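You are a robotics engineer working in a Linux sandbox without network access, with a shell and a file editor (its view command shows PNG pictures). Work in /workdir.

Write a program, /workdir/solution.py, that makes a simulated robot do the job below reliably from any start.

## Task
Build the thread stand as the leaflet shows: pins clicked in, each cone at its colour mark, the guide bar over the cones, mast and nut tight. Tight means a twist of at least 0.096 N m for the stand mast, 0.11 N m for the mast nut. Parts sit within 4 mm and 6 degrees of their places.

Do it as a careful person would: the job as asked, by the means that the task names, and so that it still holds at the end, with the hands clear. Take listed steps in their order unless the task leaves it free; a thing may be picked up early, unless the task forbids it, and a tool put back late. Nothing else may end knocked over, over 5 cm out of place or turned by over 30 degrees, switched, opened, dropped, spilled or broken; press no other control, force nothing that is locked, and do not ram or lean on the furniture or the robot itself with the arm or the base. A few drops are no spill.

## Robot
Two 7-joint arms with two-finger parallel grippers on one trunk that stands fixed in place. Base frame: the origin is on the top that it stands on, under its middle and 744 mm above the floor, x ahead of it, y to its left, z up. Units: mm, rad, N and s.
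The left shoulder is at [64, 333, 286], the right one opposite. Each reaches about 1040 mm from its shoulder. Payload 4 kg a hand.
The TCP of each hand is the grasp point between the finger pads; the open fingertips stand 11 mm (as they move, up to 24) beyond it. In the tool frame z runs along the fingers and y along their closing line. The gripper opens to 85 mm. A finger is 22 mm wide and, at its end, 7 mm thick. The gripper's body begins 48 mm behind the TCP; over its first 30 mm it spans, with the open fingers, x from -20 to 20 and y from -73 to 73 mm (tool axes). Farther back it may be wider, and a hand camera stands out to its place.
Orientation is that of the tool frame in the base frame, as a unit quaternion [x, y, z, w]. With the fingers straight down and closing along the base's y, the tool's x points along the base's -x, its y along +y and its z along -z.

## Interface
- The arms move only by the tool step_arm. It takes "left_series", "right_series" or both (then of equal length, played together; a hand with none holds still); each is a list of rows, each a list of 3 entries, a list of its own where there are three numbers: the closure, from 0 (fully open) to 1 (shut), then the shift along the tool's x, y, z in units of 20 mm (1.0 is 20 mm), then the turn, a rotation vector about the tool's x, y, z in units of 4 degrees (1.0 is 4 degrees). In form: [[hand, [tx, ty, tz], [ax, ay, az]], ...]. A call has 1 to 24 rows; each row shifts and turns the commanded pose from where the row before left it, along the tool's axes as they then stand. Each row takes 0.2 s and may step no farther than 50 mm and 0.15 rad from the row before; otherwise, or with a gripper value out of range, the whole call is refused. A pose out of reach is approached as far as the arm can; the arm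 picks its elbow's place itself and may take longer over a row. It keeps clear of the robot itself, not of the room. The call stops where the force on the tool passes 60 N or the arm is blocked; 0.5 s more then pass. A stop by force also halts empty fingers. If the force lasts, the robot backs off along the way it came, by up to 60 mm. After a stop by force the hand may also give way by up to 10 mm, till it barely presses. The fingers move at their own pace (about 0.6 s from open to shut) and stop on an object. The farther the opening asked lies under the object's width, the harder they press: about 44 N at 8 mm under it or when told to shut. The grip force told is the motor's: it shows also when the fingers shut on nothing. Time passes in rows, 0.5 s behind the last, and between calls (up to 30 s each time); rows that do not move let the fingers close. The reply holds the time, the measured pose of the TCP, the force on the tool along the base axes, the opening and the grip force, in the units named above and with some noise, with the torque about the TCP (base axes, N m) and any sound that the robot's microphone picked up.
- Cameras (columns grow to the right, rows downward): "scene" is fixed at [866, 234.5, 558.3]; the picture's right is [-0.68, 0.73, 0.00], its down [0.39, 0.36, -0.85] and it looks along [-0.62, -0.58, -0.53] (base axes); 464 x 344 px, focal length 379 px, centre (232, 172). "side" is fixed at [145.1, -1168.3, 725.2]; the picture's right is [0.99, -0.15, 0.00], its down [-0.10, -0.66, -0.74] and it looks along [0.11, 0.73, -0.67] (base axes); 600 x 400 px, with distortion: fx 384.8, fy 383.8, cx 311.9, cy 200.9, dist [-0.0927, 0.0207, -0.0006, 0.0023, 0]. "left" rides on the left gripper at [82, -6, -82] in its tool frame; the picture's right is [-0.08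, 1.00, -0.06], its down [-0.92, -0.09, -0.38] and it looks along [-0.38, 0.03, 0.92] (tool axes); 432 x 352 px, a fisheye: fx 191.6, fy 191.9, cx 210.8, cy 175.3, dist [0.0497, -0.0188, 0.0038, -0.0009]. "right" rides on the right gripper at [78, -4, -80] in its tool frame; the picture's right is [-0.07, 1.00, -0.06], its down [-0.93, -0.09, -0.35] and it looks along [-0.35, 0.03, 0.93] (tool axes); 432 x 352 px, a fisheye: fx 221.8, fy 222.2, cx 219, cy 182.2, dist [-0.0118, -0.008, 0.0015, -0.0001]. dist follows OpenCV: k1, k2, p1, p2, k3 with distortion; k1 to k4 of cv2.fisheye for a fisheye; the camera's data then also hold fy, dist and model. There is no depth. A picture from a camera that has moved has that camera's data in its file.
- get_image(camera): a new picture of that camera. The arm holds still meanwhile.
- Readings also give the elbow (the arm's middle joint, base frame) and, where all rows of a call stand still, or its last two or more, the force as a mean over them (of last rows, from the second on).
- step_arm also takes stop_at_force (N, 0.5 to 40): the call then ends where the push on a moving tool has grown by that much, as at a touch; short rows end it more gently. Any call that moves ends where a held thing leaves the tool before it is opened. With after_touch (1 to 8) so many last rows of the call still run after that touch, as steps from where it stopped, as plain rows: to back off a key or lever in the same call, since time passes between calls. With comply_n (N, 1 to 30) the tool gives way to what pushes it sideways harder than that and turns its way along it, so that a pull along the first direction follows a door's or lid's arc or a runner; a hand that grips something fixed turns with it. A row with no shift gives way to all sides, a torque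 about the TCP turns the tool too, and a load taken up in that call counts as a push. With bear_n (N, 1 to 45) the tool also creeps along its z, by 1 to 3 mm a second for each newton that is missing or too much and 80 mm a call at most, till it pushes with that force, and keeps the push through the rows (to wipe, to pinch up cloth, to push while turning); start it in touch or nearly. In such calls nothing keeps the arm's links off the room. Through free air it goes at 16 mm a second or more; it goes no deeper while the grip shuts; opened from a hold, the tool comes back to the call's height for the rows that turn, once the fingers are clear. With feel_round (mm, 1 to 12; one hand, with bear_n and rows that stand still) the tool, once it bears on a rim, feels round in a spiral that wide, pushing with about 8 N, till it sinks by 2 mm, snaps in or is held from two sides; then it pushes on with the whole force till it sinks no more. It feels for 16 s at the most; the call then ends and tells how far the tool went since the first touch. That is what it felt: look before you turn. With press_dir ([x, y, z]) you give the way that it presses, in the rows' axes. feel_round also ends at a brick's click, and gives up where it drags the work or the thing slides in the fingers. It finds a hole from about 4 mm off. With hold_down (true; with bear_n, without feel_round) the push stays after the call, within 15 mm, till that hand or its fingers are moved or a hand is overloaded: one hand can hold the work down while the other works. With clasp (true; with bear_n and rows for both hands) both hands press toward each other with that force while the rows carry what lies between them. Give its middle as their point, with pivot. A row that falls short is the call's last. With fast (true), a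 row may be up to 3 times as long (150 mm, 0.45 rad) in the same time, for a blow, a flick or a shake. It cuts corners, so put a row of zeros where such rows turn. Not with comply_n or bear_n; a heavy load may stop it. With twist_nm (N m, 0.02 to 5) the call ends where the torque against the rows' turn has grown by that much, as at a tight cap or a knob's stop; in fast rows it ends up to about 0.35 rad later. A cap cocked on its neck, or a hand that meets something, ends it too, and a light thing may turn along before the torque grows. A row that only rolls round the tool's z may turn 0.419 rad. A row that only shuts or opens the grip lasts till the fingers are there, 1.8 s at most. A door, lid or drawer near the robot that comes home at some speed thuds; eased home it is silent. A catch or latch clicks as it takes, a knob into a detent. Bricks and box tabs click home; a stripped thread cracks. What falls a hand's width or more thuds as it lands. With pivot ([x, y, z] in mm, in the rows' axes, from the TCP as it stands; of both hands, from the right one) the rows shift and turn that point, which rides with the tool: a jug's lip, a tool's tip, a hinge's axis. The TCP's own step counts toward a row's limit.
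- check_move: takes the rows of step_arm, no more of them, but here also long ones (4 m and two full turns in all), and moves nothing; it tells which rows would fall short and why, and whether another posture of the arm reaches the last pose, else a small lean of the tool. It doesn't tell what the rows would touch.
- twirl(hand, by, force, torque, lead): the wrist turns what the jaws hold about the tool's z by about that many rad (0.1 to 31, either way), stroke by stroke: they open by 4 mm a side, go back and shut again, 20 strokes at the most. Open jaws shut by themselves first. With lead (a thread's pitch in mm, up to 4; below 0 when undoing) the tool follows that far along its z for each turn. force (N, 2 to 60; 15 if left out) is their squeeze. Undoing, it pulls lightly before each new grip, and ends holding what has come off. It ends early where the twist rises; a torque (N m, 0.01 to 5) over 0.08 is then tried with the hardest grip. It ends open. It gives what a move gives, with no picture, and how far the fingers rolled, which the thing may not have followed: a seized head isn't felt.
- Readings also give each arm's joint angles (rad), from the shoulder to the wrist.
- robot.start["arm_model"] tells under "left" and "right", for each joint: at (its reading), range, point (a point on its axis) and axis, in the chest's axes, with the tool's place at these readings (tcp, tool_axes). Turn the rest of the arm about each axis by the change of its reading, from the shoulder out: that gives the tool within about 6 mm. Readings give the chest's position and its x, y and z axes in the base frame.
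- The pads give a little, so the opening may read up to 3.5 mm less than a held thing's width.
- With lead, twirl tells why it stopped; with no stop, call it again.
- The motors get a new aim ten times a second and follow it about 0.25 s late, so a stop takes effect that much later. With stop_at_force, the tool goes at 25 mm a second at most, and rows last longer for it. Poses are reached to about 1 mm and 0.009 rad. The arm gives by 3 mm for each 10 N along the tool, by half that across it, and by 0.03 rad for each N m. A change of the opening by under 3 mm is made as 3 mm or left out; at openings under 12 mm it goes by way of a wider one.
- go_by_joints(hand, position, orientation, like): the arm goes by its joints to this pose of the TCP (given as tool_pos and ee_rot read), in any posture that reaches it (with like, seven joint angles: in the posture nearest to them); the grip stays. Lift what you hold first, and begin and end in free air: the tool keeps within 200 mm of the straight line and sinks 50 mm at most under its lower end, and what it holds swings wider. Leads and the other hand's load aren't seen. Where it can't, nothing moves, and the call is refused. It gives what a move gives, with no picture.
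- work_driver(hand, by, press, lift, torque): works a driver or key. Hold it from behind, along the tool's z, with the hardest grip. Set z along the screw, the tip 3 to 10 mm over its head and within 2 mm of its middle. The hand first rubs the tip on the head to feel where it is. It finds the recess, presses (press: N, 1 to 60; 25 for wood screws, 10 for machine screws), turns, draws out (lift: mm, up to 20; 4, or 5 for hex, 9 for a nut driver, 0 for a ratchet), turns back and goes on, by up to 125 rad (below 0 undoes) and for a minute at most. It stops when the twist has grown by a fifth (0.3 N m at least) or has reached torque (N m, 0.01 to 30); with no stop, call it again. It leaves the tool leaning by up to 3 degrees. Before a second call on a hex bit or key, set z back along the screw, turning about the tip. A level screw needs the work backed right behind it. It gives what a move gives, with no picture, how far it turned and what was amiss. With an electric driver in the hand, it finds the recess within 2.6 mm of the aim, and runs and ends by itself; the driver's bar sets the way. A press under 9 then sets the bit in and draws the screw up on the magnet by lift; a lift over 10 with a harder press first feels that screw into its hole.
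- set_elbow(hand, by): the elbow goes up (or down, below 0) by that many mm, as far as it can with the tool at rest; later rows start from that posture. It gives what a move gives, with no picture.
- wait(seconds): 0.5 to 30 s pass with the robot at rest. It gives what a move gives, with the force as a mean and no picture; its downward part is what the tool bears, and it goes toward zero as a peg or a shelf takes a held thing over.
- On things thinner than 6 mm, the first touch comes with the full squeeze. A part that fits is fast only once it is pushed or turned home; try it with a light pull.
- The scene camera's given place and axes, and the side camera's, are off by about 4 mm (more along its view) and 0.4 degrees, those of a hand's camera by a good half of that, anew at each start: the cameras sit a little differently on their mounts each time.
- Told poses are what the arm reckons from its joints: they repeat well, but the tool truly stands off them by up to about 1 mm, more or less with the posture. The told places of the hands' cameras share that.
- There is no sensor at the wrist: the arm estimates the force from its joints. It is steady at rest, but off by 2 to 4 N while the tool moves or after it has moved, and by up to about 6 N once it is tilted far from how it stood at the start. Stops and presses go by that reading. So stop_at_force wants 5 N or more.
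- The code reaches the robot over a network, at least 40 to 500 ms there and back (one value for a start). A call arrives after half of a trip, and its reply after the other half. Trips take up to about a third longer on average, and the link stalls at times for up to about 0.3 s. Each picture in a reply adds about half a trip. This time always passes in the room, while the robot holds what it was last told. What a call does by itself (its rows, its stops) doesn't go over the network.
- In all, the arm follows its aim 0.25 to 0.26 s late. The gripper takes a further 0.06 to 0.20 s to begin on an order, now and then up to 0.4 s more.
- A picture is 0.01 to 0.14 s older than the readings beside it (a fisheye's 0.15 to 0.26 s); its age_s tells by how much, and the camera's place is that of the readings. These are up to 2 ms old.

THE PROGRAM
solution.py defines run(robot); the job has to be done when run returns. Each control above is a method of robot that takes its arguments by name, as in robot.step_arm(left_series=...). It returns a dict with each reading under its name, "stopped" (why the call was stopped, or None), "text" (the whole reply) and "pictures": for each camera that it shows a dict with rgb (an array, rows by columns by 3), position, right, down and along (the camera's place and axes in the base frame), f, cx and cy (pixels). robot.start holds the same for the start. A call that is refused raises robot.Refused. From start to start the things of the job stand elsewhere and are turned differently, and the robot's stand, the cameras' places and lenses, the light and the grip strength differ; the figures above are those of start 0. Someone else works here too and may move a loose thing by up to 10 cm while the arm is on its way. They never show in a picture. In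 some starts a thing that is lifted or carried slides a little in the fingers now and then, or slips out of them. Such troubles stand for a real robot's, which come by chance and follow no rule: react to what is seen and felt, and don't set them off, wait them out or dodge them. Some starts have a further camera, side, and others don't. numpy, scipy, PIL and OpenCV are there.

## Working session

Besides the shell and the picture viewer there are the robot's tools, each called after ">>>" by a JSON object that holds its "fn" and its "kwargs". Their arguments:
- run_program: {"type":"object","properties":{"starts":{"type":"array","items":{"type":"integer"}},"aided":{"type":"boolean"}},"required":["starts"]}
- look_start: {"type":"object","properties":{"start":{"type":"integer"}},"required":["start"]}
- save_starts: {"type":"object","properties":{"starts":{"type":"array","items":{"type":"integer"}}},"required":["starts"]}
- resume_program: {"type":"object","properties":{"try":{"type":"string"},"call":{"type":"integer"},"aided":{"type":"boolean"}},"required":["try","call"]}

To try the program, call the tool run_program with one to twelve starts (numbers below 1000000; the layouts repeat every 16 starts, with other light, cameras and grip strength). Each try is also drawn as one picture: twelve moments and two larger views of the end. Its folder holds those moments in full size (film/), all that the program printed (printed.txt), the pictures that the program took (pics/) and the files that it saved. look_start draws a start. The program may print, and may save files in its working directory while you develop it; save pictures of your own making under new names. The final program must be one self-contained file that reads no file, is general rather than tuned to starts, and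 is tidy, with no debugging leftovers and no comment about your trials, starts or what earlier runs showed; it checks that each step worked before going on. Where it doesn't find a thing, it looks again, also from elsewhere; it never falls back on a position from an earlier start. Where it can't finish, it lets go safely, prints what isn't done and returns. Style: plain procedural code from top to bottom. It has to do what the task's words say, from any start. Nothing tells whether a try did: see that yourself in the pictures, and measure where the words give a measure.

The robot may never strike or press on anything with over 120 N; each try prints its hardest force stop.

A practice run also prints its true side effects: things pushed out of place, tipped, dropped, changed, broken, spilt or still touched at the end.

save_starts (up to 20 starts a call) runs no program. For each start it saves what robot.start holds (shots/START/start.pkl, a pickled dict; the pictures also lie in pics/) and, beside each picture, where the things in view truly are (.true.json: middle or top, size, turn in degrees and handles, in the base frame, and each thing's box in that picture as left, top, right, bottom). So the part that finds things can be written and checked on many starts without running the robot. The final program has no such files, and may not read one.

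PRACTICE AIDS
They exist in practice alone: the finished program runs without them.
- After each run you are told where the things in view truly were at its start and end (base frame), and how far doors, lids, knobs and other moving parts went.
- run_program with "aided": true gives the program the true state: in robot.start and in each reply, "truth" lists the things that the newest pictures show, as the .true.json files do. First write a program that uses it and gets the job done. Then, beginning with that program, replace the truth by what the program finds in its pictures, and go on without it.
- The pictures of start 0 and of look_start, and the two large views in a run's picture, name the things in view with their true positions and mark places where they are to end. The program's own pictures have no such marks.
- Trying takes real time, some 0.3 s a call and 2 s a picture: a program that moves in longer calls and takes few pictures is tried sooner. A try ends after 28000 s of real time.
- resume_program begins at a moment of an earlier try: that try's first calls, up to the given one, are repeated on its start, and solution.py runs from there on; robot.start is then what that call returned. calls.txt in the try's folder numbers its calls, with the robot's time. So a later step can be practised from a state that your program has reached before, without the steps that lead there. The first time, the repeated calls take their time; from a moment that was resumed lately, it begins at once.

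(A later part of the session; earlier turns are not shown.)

>>> {"fn": "run_program", "kwargs": {"starts": [48,49,50,51,52,53,54,55,56,57,58,59]}}

```text
start 48: the program ran to its end; ended at 1752 s after 795 calls; force stops 0; side effects: none; picture: runs/017_start48/film.png
truly, at the start (base frame, mm): thread stand base middle [198.0, -378.0, 15.0], turned 79.0 degrees; felt pad middle [210.0, -756.0, 9.0], turned -97.0 degrees; cone holder middle [113.0, -791.0, 25.0], turned -56.0 degrees; blue thread cone middle [389.0, -156.0, 53.0], turned 165.0 degrees; felt pad middle [221.0, -670.0, 9.0], turned -97.0 degrees; cone holder middle [123.0, -735.0, 25.0], turned 39.0 degrees; white thread cone middle [397.0, -74.0, 53.0], turned 42.0 degrees; felt pad middle [292.0, -767.0, 9.0], turned -97.0 degrees; cone holder middle [148.0, -660.0, 25.0], turned -100.0 degrees; red thread cone middle [323.0, -15.0, 53.0], turned 61.0 degrees; felt pad middle [303.0, -681.0, 9.0], turned -97.0 degrees; cone holder middle [132.0, -599.0, 25.0], turned 152.0 degrees; yellow thread cone middle [305.0, -147.0, 53.0], turned -117.0 degrees; thread guide bar middle [333.0, 40.0, 16.0], turned 171.0 degrees; spool pin middle [68.0, -787.0, 51.0], turned 146.0 degrees; spool pin middle [76.0, -726.0, 51.0], turned 17.0 degrees
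truly, at the end (base frame, mm): thread stand base middle [195.0, -387.0, 15.0], turned 79.0 degrees; felt pad middle [210.0, -756.0, 9.0], turned -97.0 degrees; cone holder middle [113.0, -791.0, 25.0], turned -56.0 degrees; blue thread cone middle [389.0, -156.0, 53.0], turned 165.0 degrees; felt pad middle [221.0, -670.0, 9.0], turned -97.0 degrees; cone holder middle [123.0, -735.0, 25.0], turned 39.0 degrees; white thread cone middle [397.0, -74.0, 53.0], turned 42.0 degrees; felt pad middle [292.0, -767.0, 9.0], turned -97.0 degrees; cone holder middle [148.0, -660.0, 25.0], turned -100.0 degrees; red thread cone middle [323.0, -15.0, 53.0], turned 61.0 degrees; felt pad middle [303.0, -681.0, 9.0], turned -97.0 degrees; cone holder middle [132.0, -599.0, 25.0], turned 152.0 degrees; yellow thread cone middle [305.0, -147.0, 53.0], turned -117.0 degrees; thread guide bar middle [333.0, 40.0, 16.0], turned 171.0 degrees; spool pin middle [68.0, -787.0, 51.0], turned 146.0 degrees; spool pin middle [185.0, -435.0, 49.0], turned 36.0 degrees
Setback with the pin: the pin is not where it was
Setback with the pin: the fingers did not close on the pin
Setback with the pin: the fingers did not close on the pin
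Setback with the pin: no grip suits the pin
Setback with the pin: no grip suits the pin
Setback with the pin: no grip suits the pin
Setback with the pin: no grip suits the pin
Setback with the pin: no grip suits the pin
Setback with the pin: no grip suits the pin
Setback with the pin: no grip suits the pin
Setback with the pin: no grip suits the pin
Setback with the pin: no grip suits the pin
Setback with the pin: no grip suits the pin
Setback with the pin: no grip suits the pin
Not done: the pin could not be fitted. Still to fit: pin, pad, pad, pad, pad, holder, holder, holder, holder, cone, cone, cone, cone, bar, nut.

start 49: the program ran to its end; ended at 1616 s after 813 calls; force stops 0; side effects: none; picture: runs/017_start49/film.png
truly, at the start (base frame, mm): thread stand base middle [223.0, -400.0, 13.0], turned 86.0 degrees; felt pad middle [271.0, -756.0, 7.0], turned -90.0 degrees; cone holder middle [202.0, -794.0, 24.0], turned -68.0 degrees; blue thread cone middle [363.0, -108.0, 52.0], turned 142.0 degrees; felt pad middle [270.0, -667.0, 7.0], turned -90.0 degrees; cone holder middle [191.0, -716.0, 24.0], turned 67.0 degrees; white thread cone middle [366.0, -17.0, 52.0], turned 10.0 degrees; felt pad middle [355.0, -755.0, 7.0], turned -90.0 degrees; cone holder middle [199.0, -668.0, 24.0], turned 148.0 degrees; red thread cone middle [272.0, -49.0, 52.0], turned 10.0 degrees; felt pad middle [355.0, -667.0, 7.0], turned -90.0 degrees; cone holder middle [193.0, -607.0, 24.0], turned 75.0 degrees; yellow thread cone middle [285.0, -139.0, 52.0], turned 44.0 degrees; thread guide bar middle [244.0, 27.0, 15.0], turned -167.0 degrees; spool pin middle [153.0, -805.0, 50.0], turned -179.0 degrees; spool pin middle [132.0, -744.0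, 50.0], turned 0.0 degrees
truly, at the end (base frame, mm): thread stand base middle [223.0, -400.0, 13.0], turned 86.0 degrees; felt pad middle [231.0, -275.0, 21.0], turned 67.0 degrees; cone holder middle [219.0, -451.0, 46.0], turned -41.0 degrees; blue thread cone middle [363.0, -108.0, 52.0], turned 142.0 degrees; felt pad middle [214.0, -525.0, 21.0], turned -93.0 degrees; cone holder middle [227.0, -350.0, 46.0], turned -177.0 degrees; white thread cone middle [220.0, -451.0, 75.0], turned -84.0 degrees; felt pad middle [226.0, -350.0, 21.0], turned -47.0 degrees; cone holder middle [232.0, -275.0, 46.0], turned -140.0 degrees; red thread cone middle [364.0, -275.0, 16.0], turned -110.0 degrees; felt pad middle [220.0, -451.0, 21.0], turned -95.0 degrees; cone holder middle [214.0, -525.0, 46.0], turned 88.0 degrees; yellow thread cone middle [285.0, -139.0, 52.0], turned 44.0 degrees; thread guide bar middle [244.0, 27.0, 15.0], turned -167.0 degrees; spool pin middle [214.0, -525.0, 48.0], turned -153.0 degrees; spool pin middle [232.0, -275.0, 48.0], turned 87.0 degrees
Setback with the holder: the holder is not where it was
fault 14
Setback with the cone: the cone is not in the fingers
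Setback with the cone: the fingers did not close on the cone
Setback with the cone: the stand was not where it had been
Setback with the cone: the stand was not where it had been
Setback with the cone: the stand was not where it had been
Setback with the cone: the stand was not where it had been
Setback with the cone: the stand was not where it had been
Setback with the cone: the stand was not where it had been
Setback with the cone: the stand was not where it had been
Not done: the cone could not be fitted. Still to fit: cone, cone, cone, bar, nut.

start 50: the simulator could not run this start; take another

start 51: the program ran to its end; ended at 1536 s after 696 calls; force stops 1, the hardest at 60 N; side effects: none; picture: runs/017_start51/film.png
truly, at the start (base frame, mm): thread stand base middle [213.0, -370.0, 12.0], turned 78.0 degrees; felt pad middle [206.0, -754.0, 6.0], turned -97.0 degrees; cone holder middle [101.0, -798.0, 22.0], turned -152.0 degrees; blue thread cone middle [373.0, -178.0, 49.0], turned -104.0 degrees; felt pad middle [217.0, -669.0, 6.0], turned -97.0 degrees; cone holder middle [127.0, -729.0, 22.0], turned -68.0 degrees; white thread cone middle [360.0, -62.0, 49.0], turned 66.0 degrees; felt pad middle [287.0, -764.0, 6.0], turned -97.0 degrees; cone holder middle [116.0, -677.0, 22.0], turned -124.0 degrees; red thread cone middle [275.0, -162.0, 49.0], turned -118.0 degrees; felt pad middle [298.0, -679.0, 6.0], turned -97.0 degrees; cone holder middle [127.0, -613.0, 22.0], turned 143.0 degrees; yellow thread cone middle [297.0, -69.0, 49.0], turned 61.0 degrees; thread guide bar middle [291.0, 4.0, 13.0], turned -5.0 degrees; spool pin middle [66.0, -785.0, 47.0], turned 21.0 degrees; spool pin middle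 [74.0, -725.0, 47.0], turned -98.0 degrees
truly, at the end (base frame, mm): thread stand base middle [213.0, -370.0, 12.0], turned 78.0 degrees; felt pad middle [206.0, -754.0, 6.0], turned -97.0 degrees; cone holder middle [101.0, -798.0, 22.0], turned -152.0 degrees; blue thread cone middle [373.0, -178.0, 49.0], turned -104.0 degrees; felt pad middle [217.0, -669.0, 6.0], turned -97.0 degrees; cone holder middle [127.0, -729.0, 22.0], turned -68.0 degrees; white thread cone middle [360.0, -62.0, 49.0], turned 66.0 degrees; felt pad middle [287.0, -764.0, 6.0], turned -97.0 degrees; cone holder middle [116.0, -677.0, 22.0], turned -124.0 degrees; red thread cone middle [275.0, -162.0, 49.0], turned -118.0 degrees; felt pad middle [298.0, -679.0, 6.0], turned -97.0 degrees; cone holder middle [127.0, -613.0, 22.0], turned 143.0 degrees; yellow thread cone middle [297.0, -69.0, 49.0], turned 61.0 degrees; thread guide bar middle [291.0, 4.0, 13.0], turned -5.0 degrees; spool pin middle [66.0, -785.0, 47.0], turned 21.0 degrees; spool pin middle [202.0, -418.0, 45.0], turned -50.0 degrees
Setback with the pin: no grip suits the pin
Setback with the pin: no grip suits the pin
Setback with the pin: no grip suits the pin
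Setback with the pin: the pin is not where it was
Setback with the pin: the pin is not where it was
Setback with the pin: the pin is not where it was
Setback with the pin: the fingers did not close on the pin
Setback with the pin: no grip suits the pin
Setback with the pin: the pin is not where it was
Not done: the pin could not be fitted. Still to fit: pin, pad, pad, pad, pad, holder, holder, holder, holder, cone, cone, cone, cone, bar, nut.

start 52: the program ran to its end; ended at 1972 s after 983 calls; force stops 0; side effects: none; picture: runs/017_start52/film.png
truly, at the start (base frame, mm): thread stand base middle [197.0, 309.0, 16.0], turned 98.0 degrees; felt pad middle [289.0, -53.0, 11.0], turned -80.0 degrees; cone holder middle [254.0, -105.0, 26.0], turned -92.0 degrees; blue thread cone middle [272.0, 536.0, 53.0], turned -169.0 degrees; felt pad middle [274.0, 30.0, 11.0], turned -80.0 degrees; cone holder middle [236.0, -37.0, 26.0], turned 111.0 degrees; white thread cone middle [205.0, 621.0, 53.0], turned -174.0 degrees; felt pad middle [368.0, -39.0, 11.0], turned -80.0 degrees; cone holder middle [212.0, 17.0, 26.0], turned 28.0 degrees; red thread cone middle [282.0, 601.0, 53.0], turned -21.0 degrees; felt pad middle [353.0, 44.0, 11.0], turned -80.0 degrees; cone holder middle [210.0, 63.0, 26.0], turned -86.0 degrees; yellow thread cone middle [212.0, 552.0, 53.0], turned -140.0 degrees; thread guide bar middle [191.0, 696.0, 18.0], turned -4.0 degrees; spool pin middle [167.0, -124.0, 51.0], turned -143.0 degrees; spool pin middle [156.0, -65.0, 51.0], turned 30.0 degrees
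truly, at the end (base frame, mm): thread stand base middle [197.0, 309.0, 16.0], turned 98.0 degrees; felt pad middle [180.0, 427.0, 24.0], turned 95.0 degrees; cone holder middle [250.0, 427.0, 12.0], turned -76.0 degrees; blue thread cone middle [272.0, 536.0, 53.0], turned -169.0 degrees; felt pad middle [214.0, 191.0, 24.0], turned -76.0 degrees; cone holder middle [205.0, 261.0, 48.0], turned 111.0 degrees; white thread cone middle [205.0, 621.0, 53.0], turned -174.0 degrees; felt pad middle [190.0, 357.0, 24.0], turned 24.0 degrees; cone holder middle [190.0, 357.0, 48.0], turned 166.0 degrees; red thread cone middle [282.0, 601.0, 53.0], turned -21.0 degrees; felt pad middle [204.0, 261.0, 24.0], turned 176.0 degrees; cone holder middle [214.0, 190.0, 48.0], turned -68.0 degrees; yellow thread cone middle [212.0, 552.0, 53.0], turned -140.0 degrees; thread guide bar middle [191.0, 696.0, 18.0], turned -4.0 degrees; spool pin middle [190.0, 357.0, 49.0], turned -71.0 degrees; spool pin middle [204.0, 261.0, 49.0], turned 69.0 degrees
Setback with the pin: the pin slid in the fingers
Setback with the pin: the pin is not where it was
fault 5
Setback with the pad: the pad is not in the fingers
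fault 7
Setback with the pad: the pad is not in the fingers
fault 9
fault 10
Setback with the holder: the holder is not in the fingers
Setback with the holder: the holder slid in the fingers
fault 11
Setback with the holder: no grip suits the holder
Setback with the holder: no grip suits the holder
Setback with the holder: no grip suits the holder
Setback with the holder: no grip suits the holder
Setback with the holder: no grip suits the holder
Setback with the holder: no grip suits the holder
Setback with the holder: no grip suits the holder
Setback with the holder: no grip suits the holder
Setback with the holder: no grip suits the holder
Not done: the holder could not be fitted. Still to fit: holder, cone, cone, cone, cone, bar, nut.

start 53: the program ran to its end; ended at 1420 s after 653 calls; force stops 0; side effects: none; picture: runs/017_start53/film.png
truly, at the start (base frame, mm): thread stand base middle [201.0, -376.0, 11.0], turned 80.0 degrees; felt pad middle [172.0, -735.0, 5.0], turned -103.0 degrees; cone holder middle [83.0, -754.0, 21.0], turned 179.0 degrees; blue thread cone middle [295.0, -118.0, 49.0], turned 78.0 degrees; felt pad middle [192.0, -649.0, 5.0], turned -103.0 degrees; cone holder middle [104.0, -714.0, 21.0], turned -93.0 degrees; white thread cone middle [313.0, -8.0, 49.0], turned 97.0 degrees; felt pad middle [255.0, -754.0, 5.0], turned -103.0 degrees; cone holder middle [127.0, -632.0, 21.0], turned -59.0 degrees; red thread cone middle [408.0, -38.0, 49.0], turned 13.0 degrees; felt pad middle [274.0, -668.0, 5.0], turned -103.0 degrees; cone holder middle [121.0, -579.0, 21.0], turned 179.0 degrees; yellow thread cone middle [375.0, -125.0, 49.0], turned -47.0 degrees; thread guide bar middle [342.0, 49.0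, 12.0], turned 159.0 degrees; spool pin middle [6.0, -742.0, 47.0], turned 179.0 degrees; spool pin middle [62.0, -685.0, 47.0], turned 147.0 degrees
truly, at the end (base frame, mm): thread stand base middle [201.0, -376.0, 11.0], turned 80.0 degrees; felt pad middle [172.0, -735.0, 5.0], turned -103.0 degrees; cone holder middle [83.0, -754.0, 21.0], turned 179.0 degrees; blue thread cone middle [295.0, -118.0, 49.0], turned 78.0 degrees; felt pad middle [192.0, -649.0, 5.0], turned -103.0 degrees; cone holder middle [104.0, -714.0, 21.0], turned -93.0 degrees; white thread cone middle [313.0, -8.0, 49.0], turned 97.0 degrees; felt pad middle [255.0, -754.0, 5.0], turned -103.0 degrees; cone holder middle [130.0, -629.0, 21.0], turned -63.0 degrees; red thread cone middle [408.0, -38.0, 49.0], turned 13.0 degrees; felt pad middle [274.0, -668.0, 5.0], turned -103.0 degrees; cone holder middle [124.0, -571.0, 21.0], turned 173.0 degrees; yellow thread cone middle [375.0, -125.0, 49.0], turned -47.0 degrees; thread guide bar middle [342.0, 49.0, 12.0], turned 159.0 degrees; spool pin middle [178.0, -499.0, 45.0], turned -123.0 degrees; spool pin middle [95.0, -598.0, 6.0], turned 7.0 degrees
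fault 0
Setback with the mast: the mast is not in the fingers
fault 1
Setback with the pin: the pin is not in the fingers
fault 2
Setback with the pin: the pin is not in the fingers
fault 3
Setback with the pin: no grip suits the pin
Setback with the pin: no grip suits the pin
Setback with the pin: no grip suits the pin
Setback with the pin: no grip suits the pin
Setback with the pin: no grip suits the pin
Setback with the pin: no grip suits the pin
Setback with the pin: no grip suits the pin
Setback with the pin: no grip suits the pin
Setback with the pin: no grip suits the pin
Not done: the pin could not be fitted. Still to fit: pin, pad, pad, pad, pad, holder, holder, holder, holder, cone, cone, cone, cone, bar, nut.

start 54: the program ran to its end; ended at 2212 s after 1011 calls; force stops 0; side effects: none; picture: runs/017_start54/film.png
truly, at the start (base frame, mm): thread stand base middle [222.0, 341.0, 10.0], turned 100.0 degrees; felt pad middle [311.0, -3.0, 4.0], turned -78.0 degrees; cone holder middle [264.0, -43.0, 20.0], turned 11.0 degrees; blue thread cone middle [303.0, 633.0, 47.0], turned 46.0 degrees; felt pad middle [293.0, 80.0, 4.0], turned -78.0 degrees; cone holder middle [222.0, -19.0, 20.0], turned -145.0 degrees; white thread cone middle [188.0, 710.0, 47.0], turned -64.0 degrees; felt pad middle [390.0, 14.0, 4.0], turned -78.0 degrees; cone holder middle [214.0, 63.0, 20.0], turned -28.0 degrees; red thread cone middle [287.0, 696.0, 47.0], turned 101.0 degrees; felt pad middle [372.0, 97.0, 4.0], turned -78.0 degrees; cone holder middle [228.0, 128.0, 20.0], turned -175.0 degrees; yellow thread cone middle [210.0, 617.0, 47.0], turned 110.0 degrees; thread guide bar middle [167.0, 768.0, 11.0], turned -169.0 degrees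; spool pin middle [210.0, -72.0, 45.0], turned -53.0 degrees; spool pin middle [157.0, -16.0, 45.0], turned -149.0 degrees
truly, at the end (base frame, mm): thread stand base middle [222.0, 341.0, 10.0], turned 100.0 degrees; felt pad middle [200.0, 459.0, 18.0], turned 81.0 degrees; cone holder middle [214.0, 389.0, 41.0], turned 131.0 degrees; blue thread cone middle [303.0, 633.0, 47.0], turned 46.0 degrees; felt pad middle [244.0, 223.0, 18.0], turned -95.0 degrees; cone holder middle [199.0, 458.0, 41.0], turned -87.0 degrees; white thread cone middle [231.0, 293.0, 69.0], turned 43.0 degrees; felt pad middle [214.0, 389.0, 18.0], turned -19.0 degrees; cone holder middle [231.0, 293.0, 41.0], turned -4.0 degrees; red thread cone middle [316.0, 449.0, 12.0], turned 147.0 degrees; felt pad middle [230.0, 293.0, 18.0], turned -84.0 degrees; cone holder middle [244.0, 223.0, 41.0], turned -165.0 degrees; yellow thread cone middle [210.0, 617.0, 47.0], turned 110.0 degrees; thread guide bar middle [167.0, 768.0, 11.0], turned -169.0 degrees; spool pin middle [199.0, 459.0, 43.0], turned 61.0 degrees; spool pin middle [231.0, 293.0, 43.0], turned -93.0 degrees
Setback with the pad: the pad is not in the fingers
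Setback with the pad: the pad is not in the fingers
fault 12
Setback with the holder: the holder is not in the fingers
fault 13
Setback with the cone: the cone is not in the fingers
fault 14
Setback with the cone: the cone is not on its seat
Setback with the cone: the fingers did not close on the cone
Setback with the cone: the stand was not where it had been
Setback with the cone: the stand was not where it had been
Setback with the cone: the stand was not where it had been
Setback with the cone: the stand was not where it had been
Setback with the cone: the stand was not where it had been
Setback with the cone: the stand was not where it had been
Setback with the cone: the stand was not where it had been
Not done: the cone could not be fitted. Still to fit: cone, cone, cone, bar, nut.

start 55: the program ran to its end; ended at 1218 s after 668 calls; force stops 0; side effects: none; picture: runs/017_start55/film.png
truly, at the start (base frame, mm): thread stand base middle [248.0, 299.0, 10.0], turned 96.0 degrees; felt pad middle [339.0, -41.0, 4.0], turned -76.0 degrees; cone holder middle [272.0, -89.0, 20.0], turned 79.0 degrees; blue thread cone middle [263.0, 557.0, 48.0], turned -77.0 degrees; felt pad middle [318.0, 43.0, 4.0], turned -76.0 degrees; cone holder middle [274.0, -38.0, 20.0], turned 103.0 degrees; white thread cone middle [246.0, 629.0, 48.0], turned -119.0 degrees; felt pad middle [419.0, -21.0, 4.0], turned -76.0 degrees; cone holder middle [240.0, -6.0, 20.0], turned 85.0 degrees; red thread cone middle [168.0, 539.0, 48.0], turned -74.0 degrees; felt pad middle [398.0, 63.0, 4.0], turned -76.0 degrees; cone holder middle [246.0, 87.0, 20.0], turned 154.0 degrees; yellow thread cone middle [142.0, 600.0, 48.0], turned 99.0 degrees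; thread guide bar middle [122.0, 683.0, 9.0], turned 1.0 degrees; spool pin middle [220.0, -121.0, 45.0], turned 140.0 degrees; spool pin middle [205.0, -62.0, 45.0], turned 23.0 degrees
truly, at the end (base frame, mm): thread stand base middle [248.0, 299.0, 10.0], turned 96.0 degrees; felt pad middle [340.0, -38.0, 4.0], turned -76.0 degrees; cone holder middle [273.0, -85.0, 20.0], turned 79.0 degrees; blue thread cone middle [263.0, 557.0, 48.0], turned -77.0 degrees; felt pad middle [319.0, 45.0, 4.0], turned -76.0 degrees; cone holder middle [275.0, -34.0, 20.0], turned 103.0 degrees; white thread cone middle [246.0, 629.0, 48.0], turned -119.0 degrees; felt pad middle [420.0, -18.0, 4.0], turned -76.0 degrees; cone holder middle [241.0, -2.0, 20.0], turned 85.0 degrees; red thread cone middle [168.0, 539.0, 48.0], turned -74.0 degrees; felt pad middle [351.0, 160.0, -4.0], turned -77.0 degrees; cone holder middle [247.0, 91.0, 20.0], turned 154.0 degrees; yellow thread cone middle [142.0, 600.0, 48.0], turned 99.0 degrees; thread guide bar middle [122.0, 683.0, 9.0], turned 1.0 degrees; spool pin middle [262.0, 178.0, 43.0], turned 177.0 degrees; spool pin middle [235.0, 421.0, 43.0], turned 120.0 degrees
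fault 5
Setback with the pad: the pad is not in the fingers
Setback with the pad: the pad is not in the fingers
Setback with the pad: the pad is not in the fingers
Setback with the pad: the pad is not in the fingers
Setback with the pad: the pad is not in the fingers
Setback with the pad: the pad is not in the fingers
Setback with the pad: the pad is not in the fingers
Setback with the pad: the pad is not in the fingers
Setback with the pad: the pad is not in the fingers
Not done: the pad could not be fitted. Still to fit: pad, pad, pad, pad, holder, holder, holder, holder, cone, cone, cone, cone, bar, nut.

start 56: the simulator could not run this start; take another

start 57: the program ran to its end; ended at 1668 s after 821 calls; force stops 0; side effects: none; picture: runs/017_start57/film.png
truly, at the start (base frame, mm): thread stand base middle [303.0, -620.0, 9.0], turned 85.0 degrees; felt pad middle [380.0, -956.0, 3.0], turned -87.0 degrees; cone holder middle [320.0, -1001.0, 19.0], turned 78.0 degrees; blue thread cone middle [427.0, -249.0, 46.0], turned 50.0 degrees; felt pad middle [375.0, -872.0, 3.0], turned -87.0 degrees; cone holder middle [283.0, -951.0, 19.0], turned -69.0 degrees; white thread cone middle [439.0, -313.0, 46.0], turned 97.0 degrees; felt pad middle [459.0, -951.0, 3.0], turned -87.0 degrees; cone holder middle [292.0, -896.0, 19.0], turned 160.0 degrees; red thread cone middle [364.0, -306.0, 46.0], turned -146.0 degrees; felt pad middle [455.0, -868.0, 3.0], turned -87.0 degrees; cone holder middle [314.0, -828.0, 19.0], turned 139.0 degrees; yellow thread cone middle [338.0, -228.0, 46.0], turned -24.0 degrees; thread guide bar middle [345.0, -155.0, 10.0], turned 170.0 degrees; spool pin middle [271.0, -1018.0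, 43.0], turned 55.0 degrees; spool pin middle [247.0, -951.0, 43.0], turned 40.0 degrees
truly, at the end (base frame, mm): thread stand base middle [303.0, -620.0, 9.0], turned 85.0 degrees; felt pad middle [292.0, -738.0, 16.0], turned -20.0 degrees; cone holder middle [320.0, -1001.0, 19.0], turned 78.0 degrees; blue thread cone middle [427.0, -249.0, 46.0], turned 50.0 degrees; felt pad middle [283.0, -807.0, 3.0], turned 176.0 degrees; cone holder middle [283.0, -951.0, 19.0], turned -69.0 degrees; white thread cone middle [439.0, -313.0, 46.0], turned 97.0 degrees; felt pad middle [309.0, -571.0, 16.0], turned -95.0 degrees; cone holder middle [292.0, -896.0, 19.0], turned 160.0 degrees; red thread cone middle [364.0, -306.0, 46.0], turned -146.0 degrees; felt pad middle [299.0, -668.0, 16.0], turned -6.0 degrees; cone holder middle [314.0, -828.0, 19.0], turned 139.0 degrees; yellow thread cone middle [338.0, -228.0, 46.0], turned -24.0 degrees; thread guide bar middle [345.0, -155.0, 10.0], turned 170.0 degrees; spool pin middle [299.0, -668.0, 42.0], turned 170.0 degrees; spool pin middle [314.0, -501.0, 41.0], turned 79.0 degrees
fault 5
Setback with the pad: the pad is not in the fingers
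fault 7
Setback with the pad: the pad is not on its seat
Setback with the pad: the pad is not in the fingers
Setback with the pad: no grip suits the pad
Setback with the pad: the fingers met something above the pad
Setback with the pad: no grip suits the pad
Setback with the pad: the fingers met something above the pad
Setback with the pad: no grip suits the pad
Setback with the pad: the fingers met something above the pad
Setback with the pad: no grip suits the pad
Setback with the pad: no grip suits the pad
Setback with the pad: the fingers met something above the pad
Not done: the pad could not be fitted. Still to fit: pad, holder, holder, holder, holder, cone, cone, cone, cone, bar, nut.

start 58: the program did not end by itself; ended at 414 s after 176 calls; force stops 0; side effects: none; picture: runs/017_start58/film.png
truly, at the start (base frame, mm): thread stand base middle [207.0, -474.0, 15.0], turned 92.0 degrees; felt pad middle [241.0, -817.0, 10.0], turned -89.0 degrees; cone holder middle [160.0, -881.0, 25.0], turned 89.0 degrees; blue thread cone middle [290.0, -92.0, 52.0], turned -159.0 degrees; felt pad middle [240.0, -733.0, 10.0], turned -89.0 degrees; cone holder middle [165.0, -814.0, 25.0], turned 6.0 degrees; white thread cone middle [221.0, -183.0, 52.0], turned 89.0 degrees; felt pad middle [321.0, -815.0, 10.0], turned -89.0 degrees; cone holder middle [174.0, -755.0, 25.0], turned 41.0 degrees; red thread cone middle [320.0, -182.0, 52.0], turned 53.0 degrees; felt pad middle [319.0, -732.0, 10.0], turned -89.0 degrees; cone holder middle [187.0, -688.0, 25.0], turned -86.0 degrees; yellow thread cone middle [229.0, -96.0, 52.0], turned 163.0 degrees; thread guide bar middle [230.0, -35.0, 16.0], turned 11.0 degrees; spool pin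 middle [111.0, -866.0, 49.0], turned 57.0 degrees; spool pin middle [110.0, -807.0, 49.0], turned 143.0 degrees
truly, at the end (base frame, mm): thread stand base middle [207.0, -474.0, 15.0], turned 92.0 degrees; felt pad middle [241.0, -817.0, 10.0], turned -89.0 degrees; cone holder middle [160.0, -881.0, 25.0], turned 89.0 degrees; blue thread cone middle [290.0, -92.0, 52.0], turned -159.0 degrees; felt pad middle [240.0, -733.0, 10.0], turned -89.0 degrees; cone holder middle [165.0, -814.0, 25.0], turned 6.0 degrees; white thread cone middle [221.0, -183.0, 52.0], turned 89.0 degrees; felt pad middle [321.0, -815.0, 10.0], turned -89.0 degrees; cone holder middle [174.0, -755.0, 25.0], turned 41.0 degrees; red thread cone middle [320.0, -182.0, 52.0], turned 53.0 degrees; felt pad middle [319.0, -732.0, 10.0], turned -89.0 degrees; cone holder middle [187.0, -688.0, 25.0], turned -86.0 degrees; yellow thread cone middle [229.0, -96.0, 52.0], turned 163.0 degrees; thread guide bar middle [230.0, -35.0, 16.0], turned 11.0 degrees; spool pin middle [111.0, -866.0, 49.0], turned 42.0 degrees; spool pin middle [110.0, -807.0, 49.0], turned 143.0 degrees
fault 1
Setback with the pin: the pin is not in the fingers

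start 59: the program ran to its end; ended at 1619 s after 699 calls; force stops 0; side effects: none; picture: runs/017_start59/film.png
truly, at the start (base frame, mm): thread stand base middle [217.0, -393.0, 15.0], turned 85.0 degrees; felt pad middle [246.0, -750.0, 9.0], turned -92.0 degrees; cone holder middle [148.0, -779.0, 25.0], turned -16.0 degrees; blue thread cone middle [382.0, -90.0, 53.0], turned 135.0 degrees; felt pad middle [249.0, -663.0, 9.0], turned -92.0 degrees; cone holder middle [188.0, -745.0, 25.0], turned -113.0 degrees; white thread cone middle [376.0, -19.0, 53.0], turned 150.0 degrees; felt pad middle [330.0, -753.0, 9.0], turned -92.0 degrees; cone holder middle [150.0, -684.0, 25.0], turned -130.0 degrees; red thread cone middle [275.0, -138.0, 53.0], turned 150.0 degrees; felt pad middle [332.0, -666.0, 9.0], turned -92.0 degrees; cone holder middle [198.0, -600.0, 25.0], turned 76.0 degrees; yellow thread cone middle [277.0, -16.0, 53.0], turned -106.0 degrees; thread guide bar middle [271.0, 47.0, 16.0], turned -3.0 degrees; spool pin middle [108.0, -796.0, 51.0], turned 131.0 degrees; spool pin middle [109.0, -734.0, 51.0], turned -57.0 degrees
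truly, at the end (base frame, mm): thread stand base middle [217.0, -393.0, 15.0], turned 85.0 degrees; felt pad middle [246.0, -750.0, 9.0], turned -92.0 degrees; cone holder middle [148.0, -779.0, 25.0], turned -16.0 degrees; blue thread cone middle [382.0, -90.0, 53.0], turned 135.0 degrees; felt pad middle [249.0, -663.0, 9.0], turned -92.0 degrees; cone holder middle [188.0, -745.0, 25.0], turned -113.0 degrees; white thread cone middle [376.0, -19.0, 53.0], turned 150.0 degrees; felt pad middle [330.0, -753.0, 9.0], turned -92.0 degrees; cone holder middle [150.0, -684.0, 25.0], turned -130.0 degrees; red thread cone middle [275.0, -138.0, 53.0], turned 150.0 degrees; felt pad middle [332.0, -666.0, 9.0], turned -92.0 degrees; cone holder middle [198.0, -602.0, 25.0], turned 75.0 degrees; yellow thread cone middle [277.0, -16.0, 53.0], turned -106.0 degrees; thread guide bar middle [271.0, 47.0, 16.0], turned -3.0 degrees; spool pin middle [212.0, -444.0, 49.0], turned 179.0 degrees; spool pin middle [221.0, -343.0, 49.0], turned 96.0 degrees
fault 1
Setback with the pin: the pin is not in the fingers
fault 2
Setback with the pin: the pin is not in the fingers
fault 3
Setback with the pin: the pin is not on its seat
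Setback with the pin: no grip suits the pin
Setback with the pin: no grip suits the pin
Setback with the pin: no grip suits the pin
Setback with the pin: no grip suits the pin
Setback with the pin: no grip suits the pin
Setback with the pin: the fingers did not close on the pin
Setback with the pin: no grip suits the pin
Setback with the pin: no grip suits the pin
Setback with the pin: no grip suits the pin
Not done: the pin could not be fitted. Still to fit: pin, pad, pad, pad, pad, holder, holder, holder, holder, cone, cone, cone, cone, bar, nut.
```

```bash
cd /workdir; for s in 48 51; do echo "#### $s"; grep -v "^   \.\|travel\|wall\|stand \|placed\|depth\|^off\|^held" runs/017_start$s/log.txt | grep -v "^base\|^marks\|^loose" | tr '\n' '~' | sed 's/~  view / v/g' | tr '~' '\n' | cut -c1-330 | sed 's/array//g' | head -48; done; tail -5 runs/017_start58/printed.txt; tail -3 runs/017_start58/log.txt | cut -c1-300; ls runs/017_start58 runs/017_start50
```

```text
#### 48
  view 0 v1 v2 v3 v4 v5 v6 v7 v8 v9 v10 v11 v12 v13 v14 v15 v16 v17
detect cone [0.77 0.76 0.73 0.5  0.2  0.19 0.15]
detect pad [0.69 0.67 0.64 0.63 0.44 0.41 0.4 ]
detect holder [0.75 0.75 0.73 0.67 0.17 0.16 0.15]
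detect bar [0.74 0.74 0.39 0.38]
detect mast [0.53 0.21 0.19 0.17]
detect nut [0.64 0.25 0.25 0.23]
detect pin [0.51 0.43 0.41 0.27 0.25 0.23 0.22]
faults {(5, 'carry'): (0.73, 139), (7, 'carry'): (0.35, 196), (9, 'carry'): (0.1, 82), (10, 'carry'): (0.5, 112), (11, 'carry'): (0.61, 76), (12, 'hover'): 1, (13, 'carry'): (0.75, 146), (14, 'carry'): (0.25, 0)}
===== mast 0.0 0
plan mast 0.03 lean -0.0 tilt 0.04 True [0.  0.  4.8] v18
hover mast 0.61 [0.   0.31 0.  ]
gap 15.2 15.36 28.6 v19 v20 v21
===== pin -52.0 0 v22 v23 v24
search pin [ 255.47 -389.17    5.13] 0 [(0.27, ([ 207., -328.,   14.]), 21), (0.24, ([ 188., -428.,   14.]), 19), (0.19, ([ 221., -256.,   15.]), 27), (0.17, ([ 174., -157.,    1.]), 91), (0.16, ([ 175., -500.,   14.]), 22)] v25 v26 v27
examined pin 0.34 [ 207.9  -328.77   16.9 ] [ 0.23 -0.23  0.94] bottom -3.39 [0.33 0.25 0.33 0.23 0.18 0.32 0.34 0.07]
plan pin 31.01 lean -40.0 tilt 19.27 True [ -9.45 -49.01  -8.64] v28
hover pin 0.06 [-0.54  2.22  0.  ]
SETBACK the pin is not where it was
===== pin -52.0 1 v29 v30 v31
search pin [ 255.47 -389.17    5.13] 0 [(0.48, ([ 196., -388.,   18.]), 1), (0.43, ([ 196., -388.,    5.]), 1), (0.35, ([ 195., -387.,   -2.]), 1), (0.3, ([ 219., -557.,    3.]), 90), (0.28, ([ 195., -388.,    5.]), 0)] v32 v33 v34
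examined pin 0.47 [ 194.98 -388.2     8.1 ] [-0.02 -0.    1.  ] bottom -10.59 [0.47 0.47 0.46 0.47 0.47 0.47 0.47 0.47]
plan pin 32.73 lean -40.0 tilt 1.23 True [ -9.45 -49.01  -8.64] v35
hover pin 0.22 [-2.45 -1.75  0.  ]
gap 15.2 11.52 29.4
SETBACK the fingers did not close on the pin
===== pin -52.0 2 v36 v37 v38
search pin [ 255.47 -389.17    5.13] 0 [(0.46, ([ 196., -388.,   19.]), 1), (0.41, ([ 196., -388.,    5.]), 1), (0.33, ([ 194., -386.,   -2.]), 1), (0.29, ([ 218., -562.,    3.]), 91), (0.27, ([ 170., -384.,   -3.]), 1)] v39 v40 v41
examined pin 0.53 [ 194.4  -388.43   17.16] [-0.03  0.02  1.  ] bottom -1.6 [0.53 0.53 0.53 0.47 0.47 0.53 0.47 0.45]
plan pin 7.68 lean -24.0 tilt 0.27 True [ -9.45 -49.01  -8.64] v42
hover pin 0.5 [-0.58 -0.49  0.  ]
gap 11.3 11.52 29.5 v43 v44
pressed 8.0 [-0.34 -0.12 -1.43] 1 24.1 v45
===== pin 52.0 0
plan pin 32.32 lean -40.0 tilt 2.05 True [ 9.59 48.99 -8.64] v46
hover pin 0.25 [ 1.33 -0.37  0.  ]
gap 15.6 11.52 29.7
SETBACK the fingers did not close on the pin
===== pin 52.0 1 v47 v48 v49
search pin [ 255.47 -389.17    5.13] 0 [(0.43, ([ 204., -337.,   15.]), 19), (0.29, ([ 220., -555.,    4.]), 90), (0.29, ([ 170., -508.,   14.]), 23), (0.27, ([ 219., -562.,    2.]), 90), (0.24, ([ 218., -264.,   15.]), 21)] v50 v51 v52
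examined pin 0.34 [ 201.79 -333.89    5.87] [ 0.24 -0.23  0.94] bottom -14.42 [0.24 0.29 0.32 0.34 0.25 0.32 0.25 0.28]
SETBACK no grip suits the pin
===== pin 52.0 2 v53 v54 v55
search pin [ 165.11 -707.09    5.13] 0 [(0.41, ([  92., -605.,    5.]), 0), (0.35, ([ 107., -541.,   14.]), 89), (0.32, ([ 119., -543.,   15.]), 88), (0.31, ([ 105., -539.,    9.]), 86), (0.31, ([  84., -666.,    5.]), 0)] v56 v57 v58
examined pin 0.38 [  92.02 -604.61    4.57] [-0.  0.  1.] bottom -14.03 [0.38 0.33 0.33 0.26 0.38 0.19 0.25 0.15] v59 v60 v61
examined pin 0.35 [ 108.95 -543.43   19.39] [ 0.98 -0.18 -0.03] bottom -6.7 [0.35 0.35 0.35 0.35 0.35 0.35 0.35 0.35] v62 v63 v64
search pin [ 255.47 -389.17    5.13] 0 [(0.35, ([ 171., -508.,   14.]), 22), (0.35, ([ 204., -337.,   15.]), 17), (0.27, ([ 229., -507.,    3.]), 90), (0.24, ([ 218., -264.,   15.]), 20), (0.21, ([ 208., -536.,   11.]), 89)] v65 v66 v67
examined pin 0.27 [ 170.21 -507.05   15.72] [0.4  0.08 0.91] bottom -4.95 [0.27 0.27 0.27 0.2  0.2  0.23 0.17 0.26] v68 v69 v70
#### 51
  view 0 v1 v2 v3 v4 v5 v6 v7 v8 v9 v10 v11 v12 v13 v14 v15 v16 v17
detect cone [0.76 0.72 0.68 0.51 0.21 0.19 0.15]
detect pad [0.66 0.65 0.61 0.61 0.43 0.43 0.4 ]
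detect holder [0.76 0.68 0.68 0.6  0.19 0.17 0.16]
detect bar [0.77 0.77 0.39 0.39]
detect mast [0.63 0.25 0.21 0.2 ]
detect nut [0.63 0.29 0.26 0.23]
detect pin [0.52 0.42 0.41 0.25 0.23 0.2  0.2 ]
faults {(5, 'carry'): (0.52, 0), (7, 'carry'): (0.51, 59), (9, 'carry'): (0.45, 183), (10, 'carry'): (0.26, 112), (11, 'carry'): (0.33, 0), (12, 'carry'): (0.44, 195), (13, 'carry'): (0.54, 82), (14, 'carry'): (0.07, 149)}
===== mast 0.0 0
plan mast 0.01 lean 0.0 tilt 0.26 True [0.   0.   4.73] v18
hover mast 0.6 [-0.13 -0.1   0.  ]
gap 15.3 15.14 30.9 v19 v20 v21
===== pin -52.0 0 v22 v23 v24
search pin [ 267.74 -380.8     2.54] 0 [(0.23, ([ 143., -182.,   -1.]), 90), (0.22, ([ 201., -417.,   13.]), 18), (0.22, ([ 128., -181.,   -1.]), 90), (0.21, ([ 146., -184.,    4.]), 92), (0.2, ([ 131., -183.,    5.]), 92)] v25 v26 v27
examined pin 0.31 [ 168.59 -186.05    3.21] [ 0.99 -0.11 -0.01] bottom -18.44 [0.31 0.31 0.31 0.31 0.31 0.29 0.31 0.31]
plan pin 7.29 lean -24.0 tilt 0.26 True [-10.   -48.18  -8.52] v28
hover pin 0.43 [ 0.75 -0.87  0.  ]
gap 11.2 11.36 34.9 v29 v30
pressed 8.0 [ 0.34 -0.16 -1.97] 1 29.5 v31
===== pin 52.0 0
plan pin 8.07 lean -24.0 tilt 0.07 True [ 9.98 48.19 -8.52] v32
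hover pin 0.54 [-0.01 -0.43  0.  ]
gap 11.2 11.36 34.6 v33 v34
pressed 8.0 [ 0.28  0.88 -2.05] 1 27.9 v35
===== pin -128.0 0
plan pin 2.76 lean -8.0 tilt 0.13 True [ -24.47 -118.64   -8.52] v36
hover pin 0.53 [ 0.29 -0.31  0.  ]
gap 11.2 11.36 34.9 v37 v38
pressed 0.0 [-0.27  0.05 -1.88] 1 0.3 v39
===== pin 128.0 0
SETBACK no grip suits the pin
===== pin 128.0 1 v40 v41 v42
search pin [305.74 -57.19   2.54] 0 [(0.23, ([ 169., -131.,    0.]), 90), (0.21, ([ 224., -126.,    6.]), 91), (0.21, ([ 164., -318.,   20.]), 90), (0.21, ([ 223., -126.,    2.]), 90), (0.19, ([ 235., -254.,   12.]), 39)] v43 v44 v45
examined pin 0.14 [ 257.76 -150.56    6.59] [-0.97  0.25 -0.03] bottom -16.8 [ 0.14  0.11 -0.12 -0.12  0.11 -0.13 -0.12 -0.11] v46 v47 v48
examined pin 0.17 [ 142.54 -116.38    2.08] [ 0.99 -0.11  0.  ] bottom -19.15 [ 0.17  0.16  0.15  0.17 -0.15  0.17 -0.16 -0.16] v49 v50 v51
search pin [ 267.74 -380.8     2.54] 0 [(0.23, ([ 112., -283.,    0.]), 90), (0.21, ([ 116., -284.,    8.]), 90), (0.19, ([ 111., -383.,   -1.]), 90), (0.16, ([  81., -608.,   23.]), 91), (0.16, ([  80., -583.,    9.]), 89)]
no view [ 143.22 -269.54   59.64] it found no way there; nothing moved v52 v53
examined pin 0.38 [ 109.85 -282.83   -2.44] [-0.   -1.   -0.02] bottom -24.91 [0.38 0.38 0.38 0.38 0.38 0.37 0.38 0.38]
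SETBACK no grip suits the pin
===== pin 128.0 2 v54 v55 v56
search pin [ 267.74 -380.8     2.54] 0 [(0.22, ([  89., -605.,   19.]), 90), (0.17, ([  91., -599.,   21.]), 91), (0.17, ([  89., -588.,    1.]), 88), (0.17, ([ 103., -569.,   23.]), 89), (0.16, ([  76., -607.,    0.]), 90)] v57 v58 v59
examined pin 0.38 [  98.54 -687.72   19.15] [0.13 0.99 0.  ] bottom -2.25 [-0.19 -0.16 -0.16  0.38  0.37 -0.23 -0.32  0.37]
SETBACK no grip suits the pin
===== pin 128.0 3 v60 v61 v62
search pin [ 174.14 -692.91    2.54] 0 [(0.29, ([  81., -664.,   -6.]), 2), (0.26, ([  89., -599.,   20.]), 90), (0.25, ([  82., -664.,   17.]), 3), (0.24, ([  79., -670.,   20.]), 91), (0.22, ([  82., -664.,    4.]), 1)] v63 v64 v65
examined pin 0.27 [  80.4  -661.7     4.11] [ 0.08 -0.05  1.  ] bottom -12.17 [0.22 0.27 0.21 0.21 0.21 0.21 0.21 0.21] v66 v67 v68
examined pin 0.25 [  98.17 -673.55   -6.92] [0.14 0.97 0.21] bottom -27.76 [-0.23 -0.23 -0.23 -0.23  0.2   0.25  0.19  0.19] v69 v70 v71
fault 1
Setback with the pin: the pin is not in the fingers
   . 412.4 r [109.2, -841.1, 137.9] F [1.7, -1.6, 0.8] g 70.5 0.1 q [-1.5  0.6  0.   1.5 -0.   1.   0. ]
   . 413.3 r [109.2, -841.1, 137.9] F [1.8, -1.6, 0.8] g 70.5 0.0 q [-1.5  0.6  0.   1.5 -0.   1.   0. ]
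  view 27
runs/017_start50:
dev.pkl
log.txt
pics
printed.txt
solution.py

runs/017_start58:
calls.txt
dev.pkl
film
film.png
log.txt
pics
printed.txt
solution.py
```

```bash
cd /workdir && free -m; cat /sys/fs/cgroup/memory.max /sys/fs/cgroup/memory.peak /sys/fs/cgroup/memory.events 2>/dev/null; tail -3 runs/017_start58/calls.txt; for s in 50 56 58; do echo "## $s"; cat runs/017_start$s/printed.txt | tail -3; tail -2 runs/017_start$s/log.txt | cut -c1-200; stat -c %y runs/017_start$s/log.txt; done; df -h /workdir | tail -1; du -sh runs
```

```text
               total        used        free      shared  buff/cache   available
Mem:            3984         328        3697          13         166        3656
Swap:              0           0           0
174 412.4 s step_arm
175 413.3 s step_arm
176 413.6 s get_image
## 50
Setback with the pin: no grip suits the pin
   . 732.0 r [232.6, -316.8, 260.8] F [-0.2, -1.7, -0.9] g 70.0 0.0 q [ 0.1 -0.3 -0.   2.2 -0.   1.2  0. ]
  view 42
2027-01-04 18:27:02.574550305 +0000
## 56
Setback with the pin: the pin is not in the fingers
fault 3
Setback with the pin: the pin is not in the fingers
   . 661.0 l [296.8, 128.1, 265.9] F [1.2, -2.0, 0.2] g 70.3 0.1 q [ 0.8 -0.   0.   2.1  0.   1.  -0. ]
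  view 48
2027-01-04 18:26:54.954550069 +0000
## 58
fault 1
Setback with the pin: the pin is not in the fingers
   . 413.3 r [109.2, -841.1, 137.9] F [1.8, -1.6, 0.8] g 70.5 0.0 q [-1.5  0.6  0.   1.5 -0.   1.   0. ]
  view 27
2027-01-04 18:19:27.366536230 +0000
/dev/vda        252G  2.9G   79G   4% /
1.5G	runs
```

```bash
cd /workdir && dmesg 2>/dev/null | grep -i "kill\|oom" | tail -5; cd dev; python R.py 3 1 017/48:9-11,56-58:raw 017/51:9-11:raw
```

```text
(no output)
```

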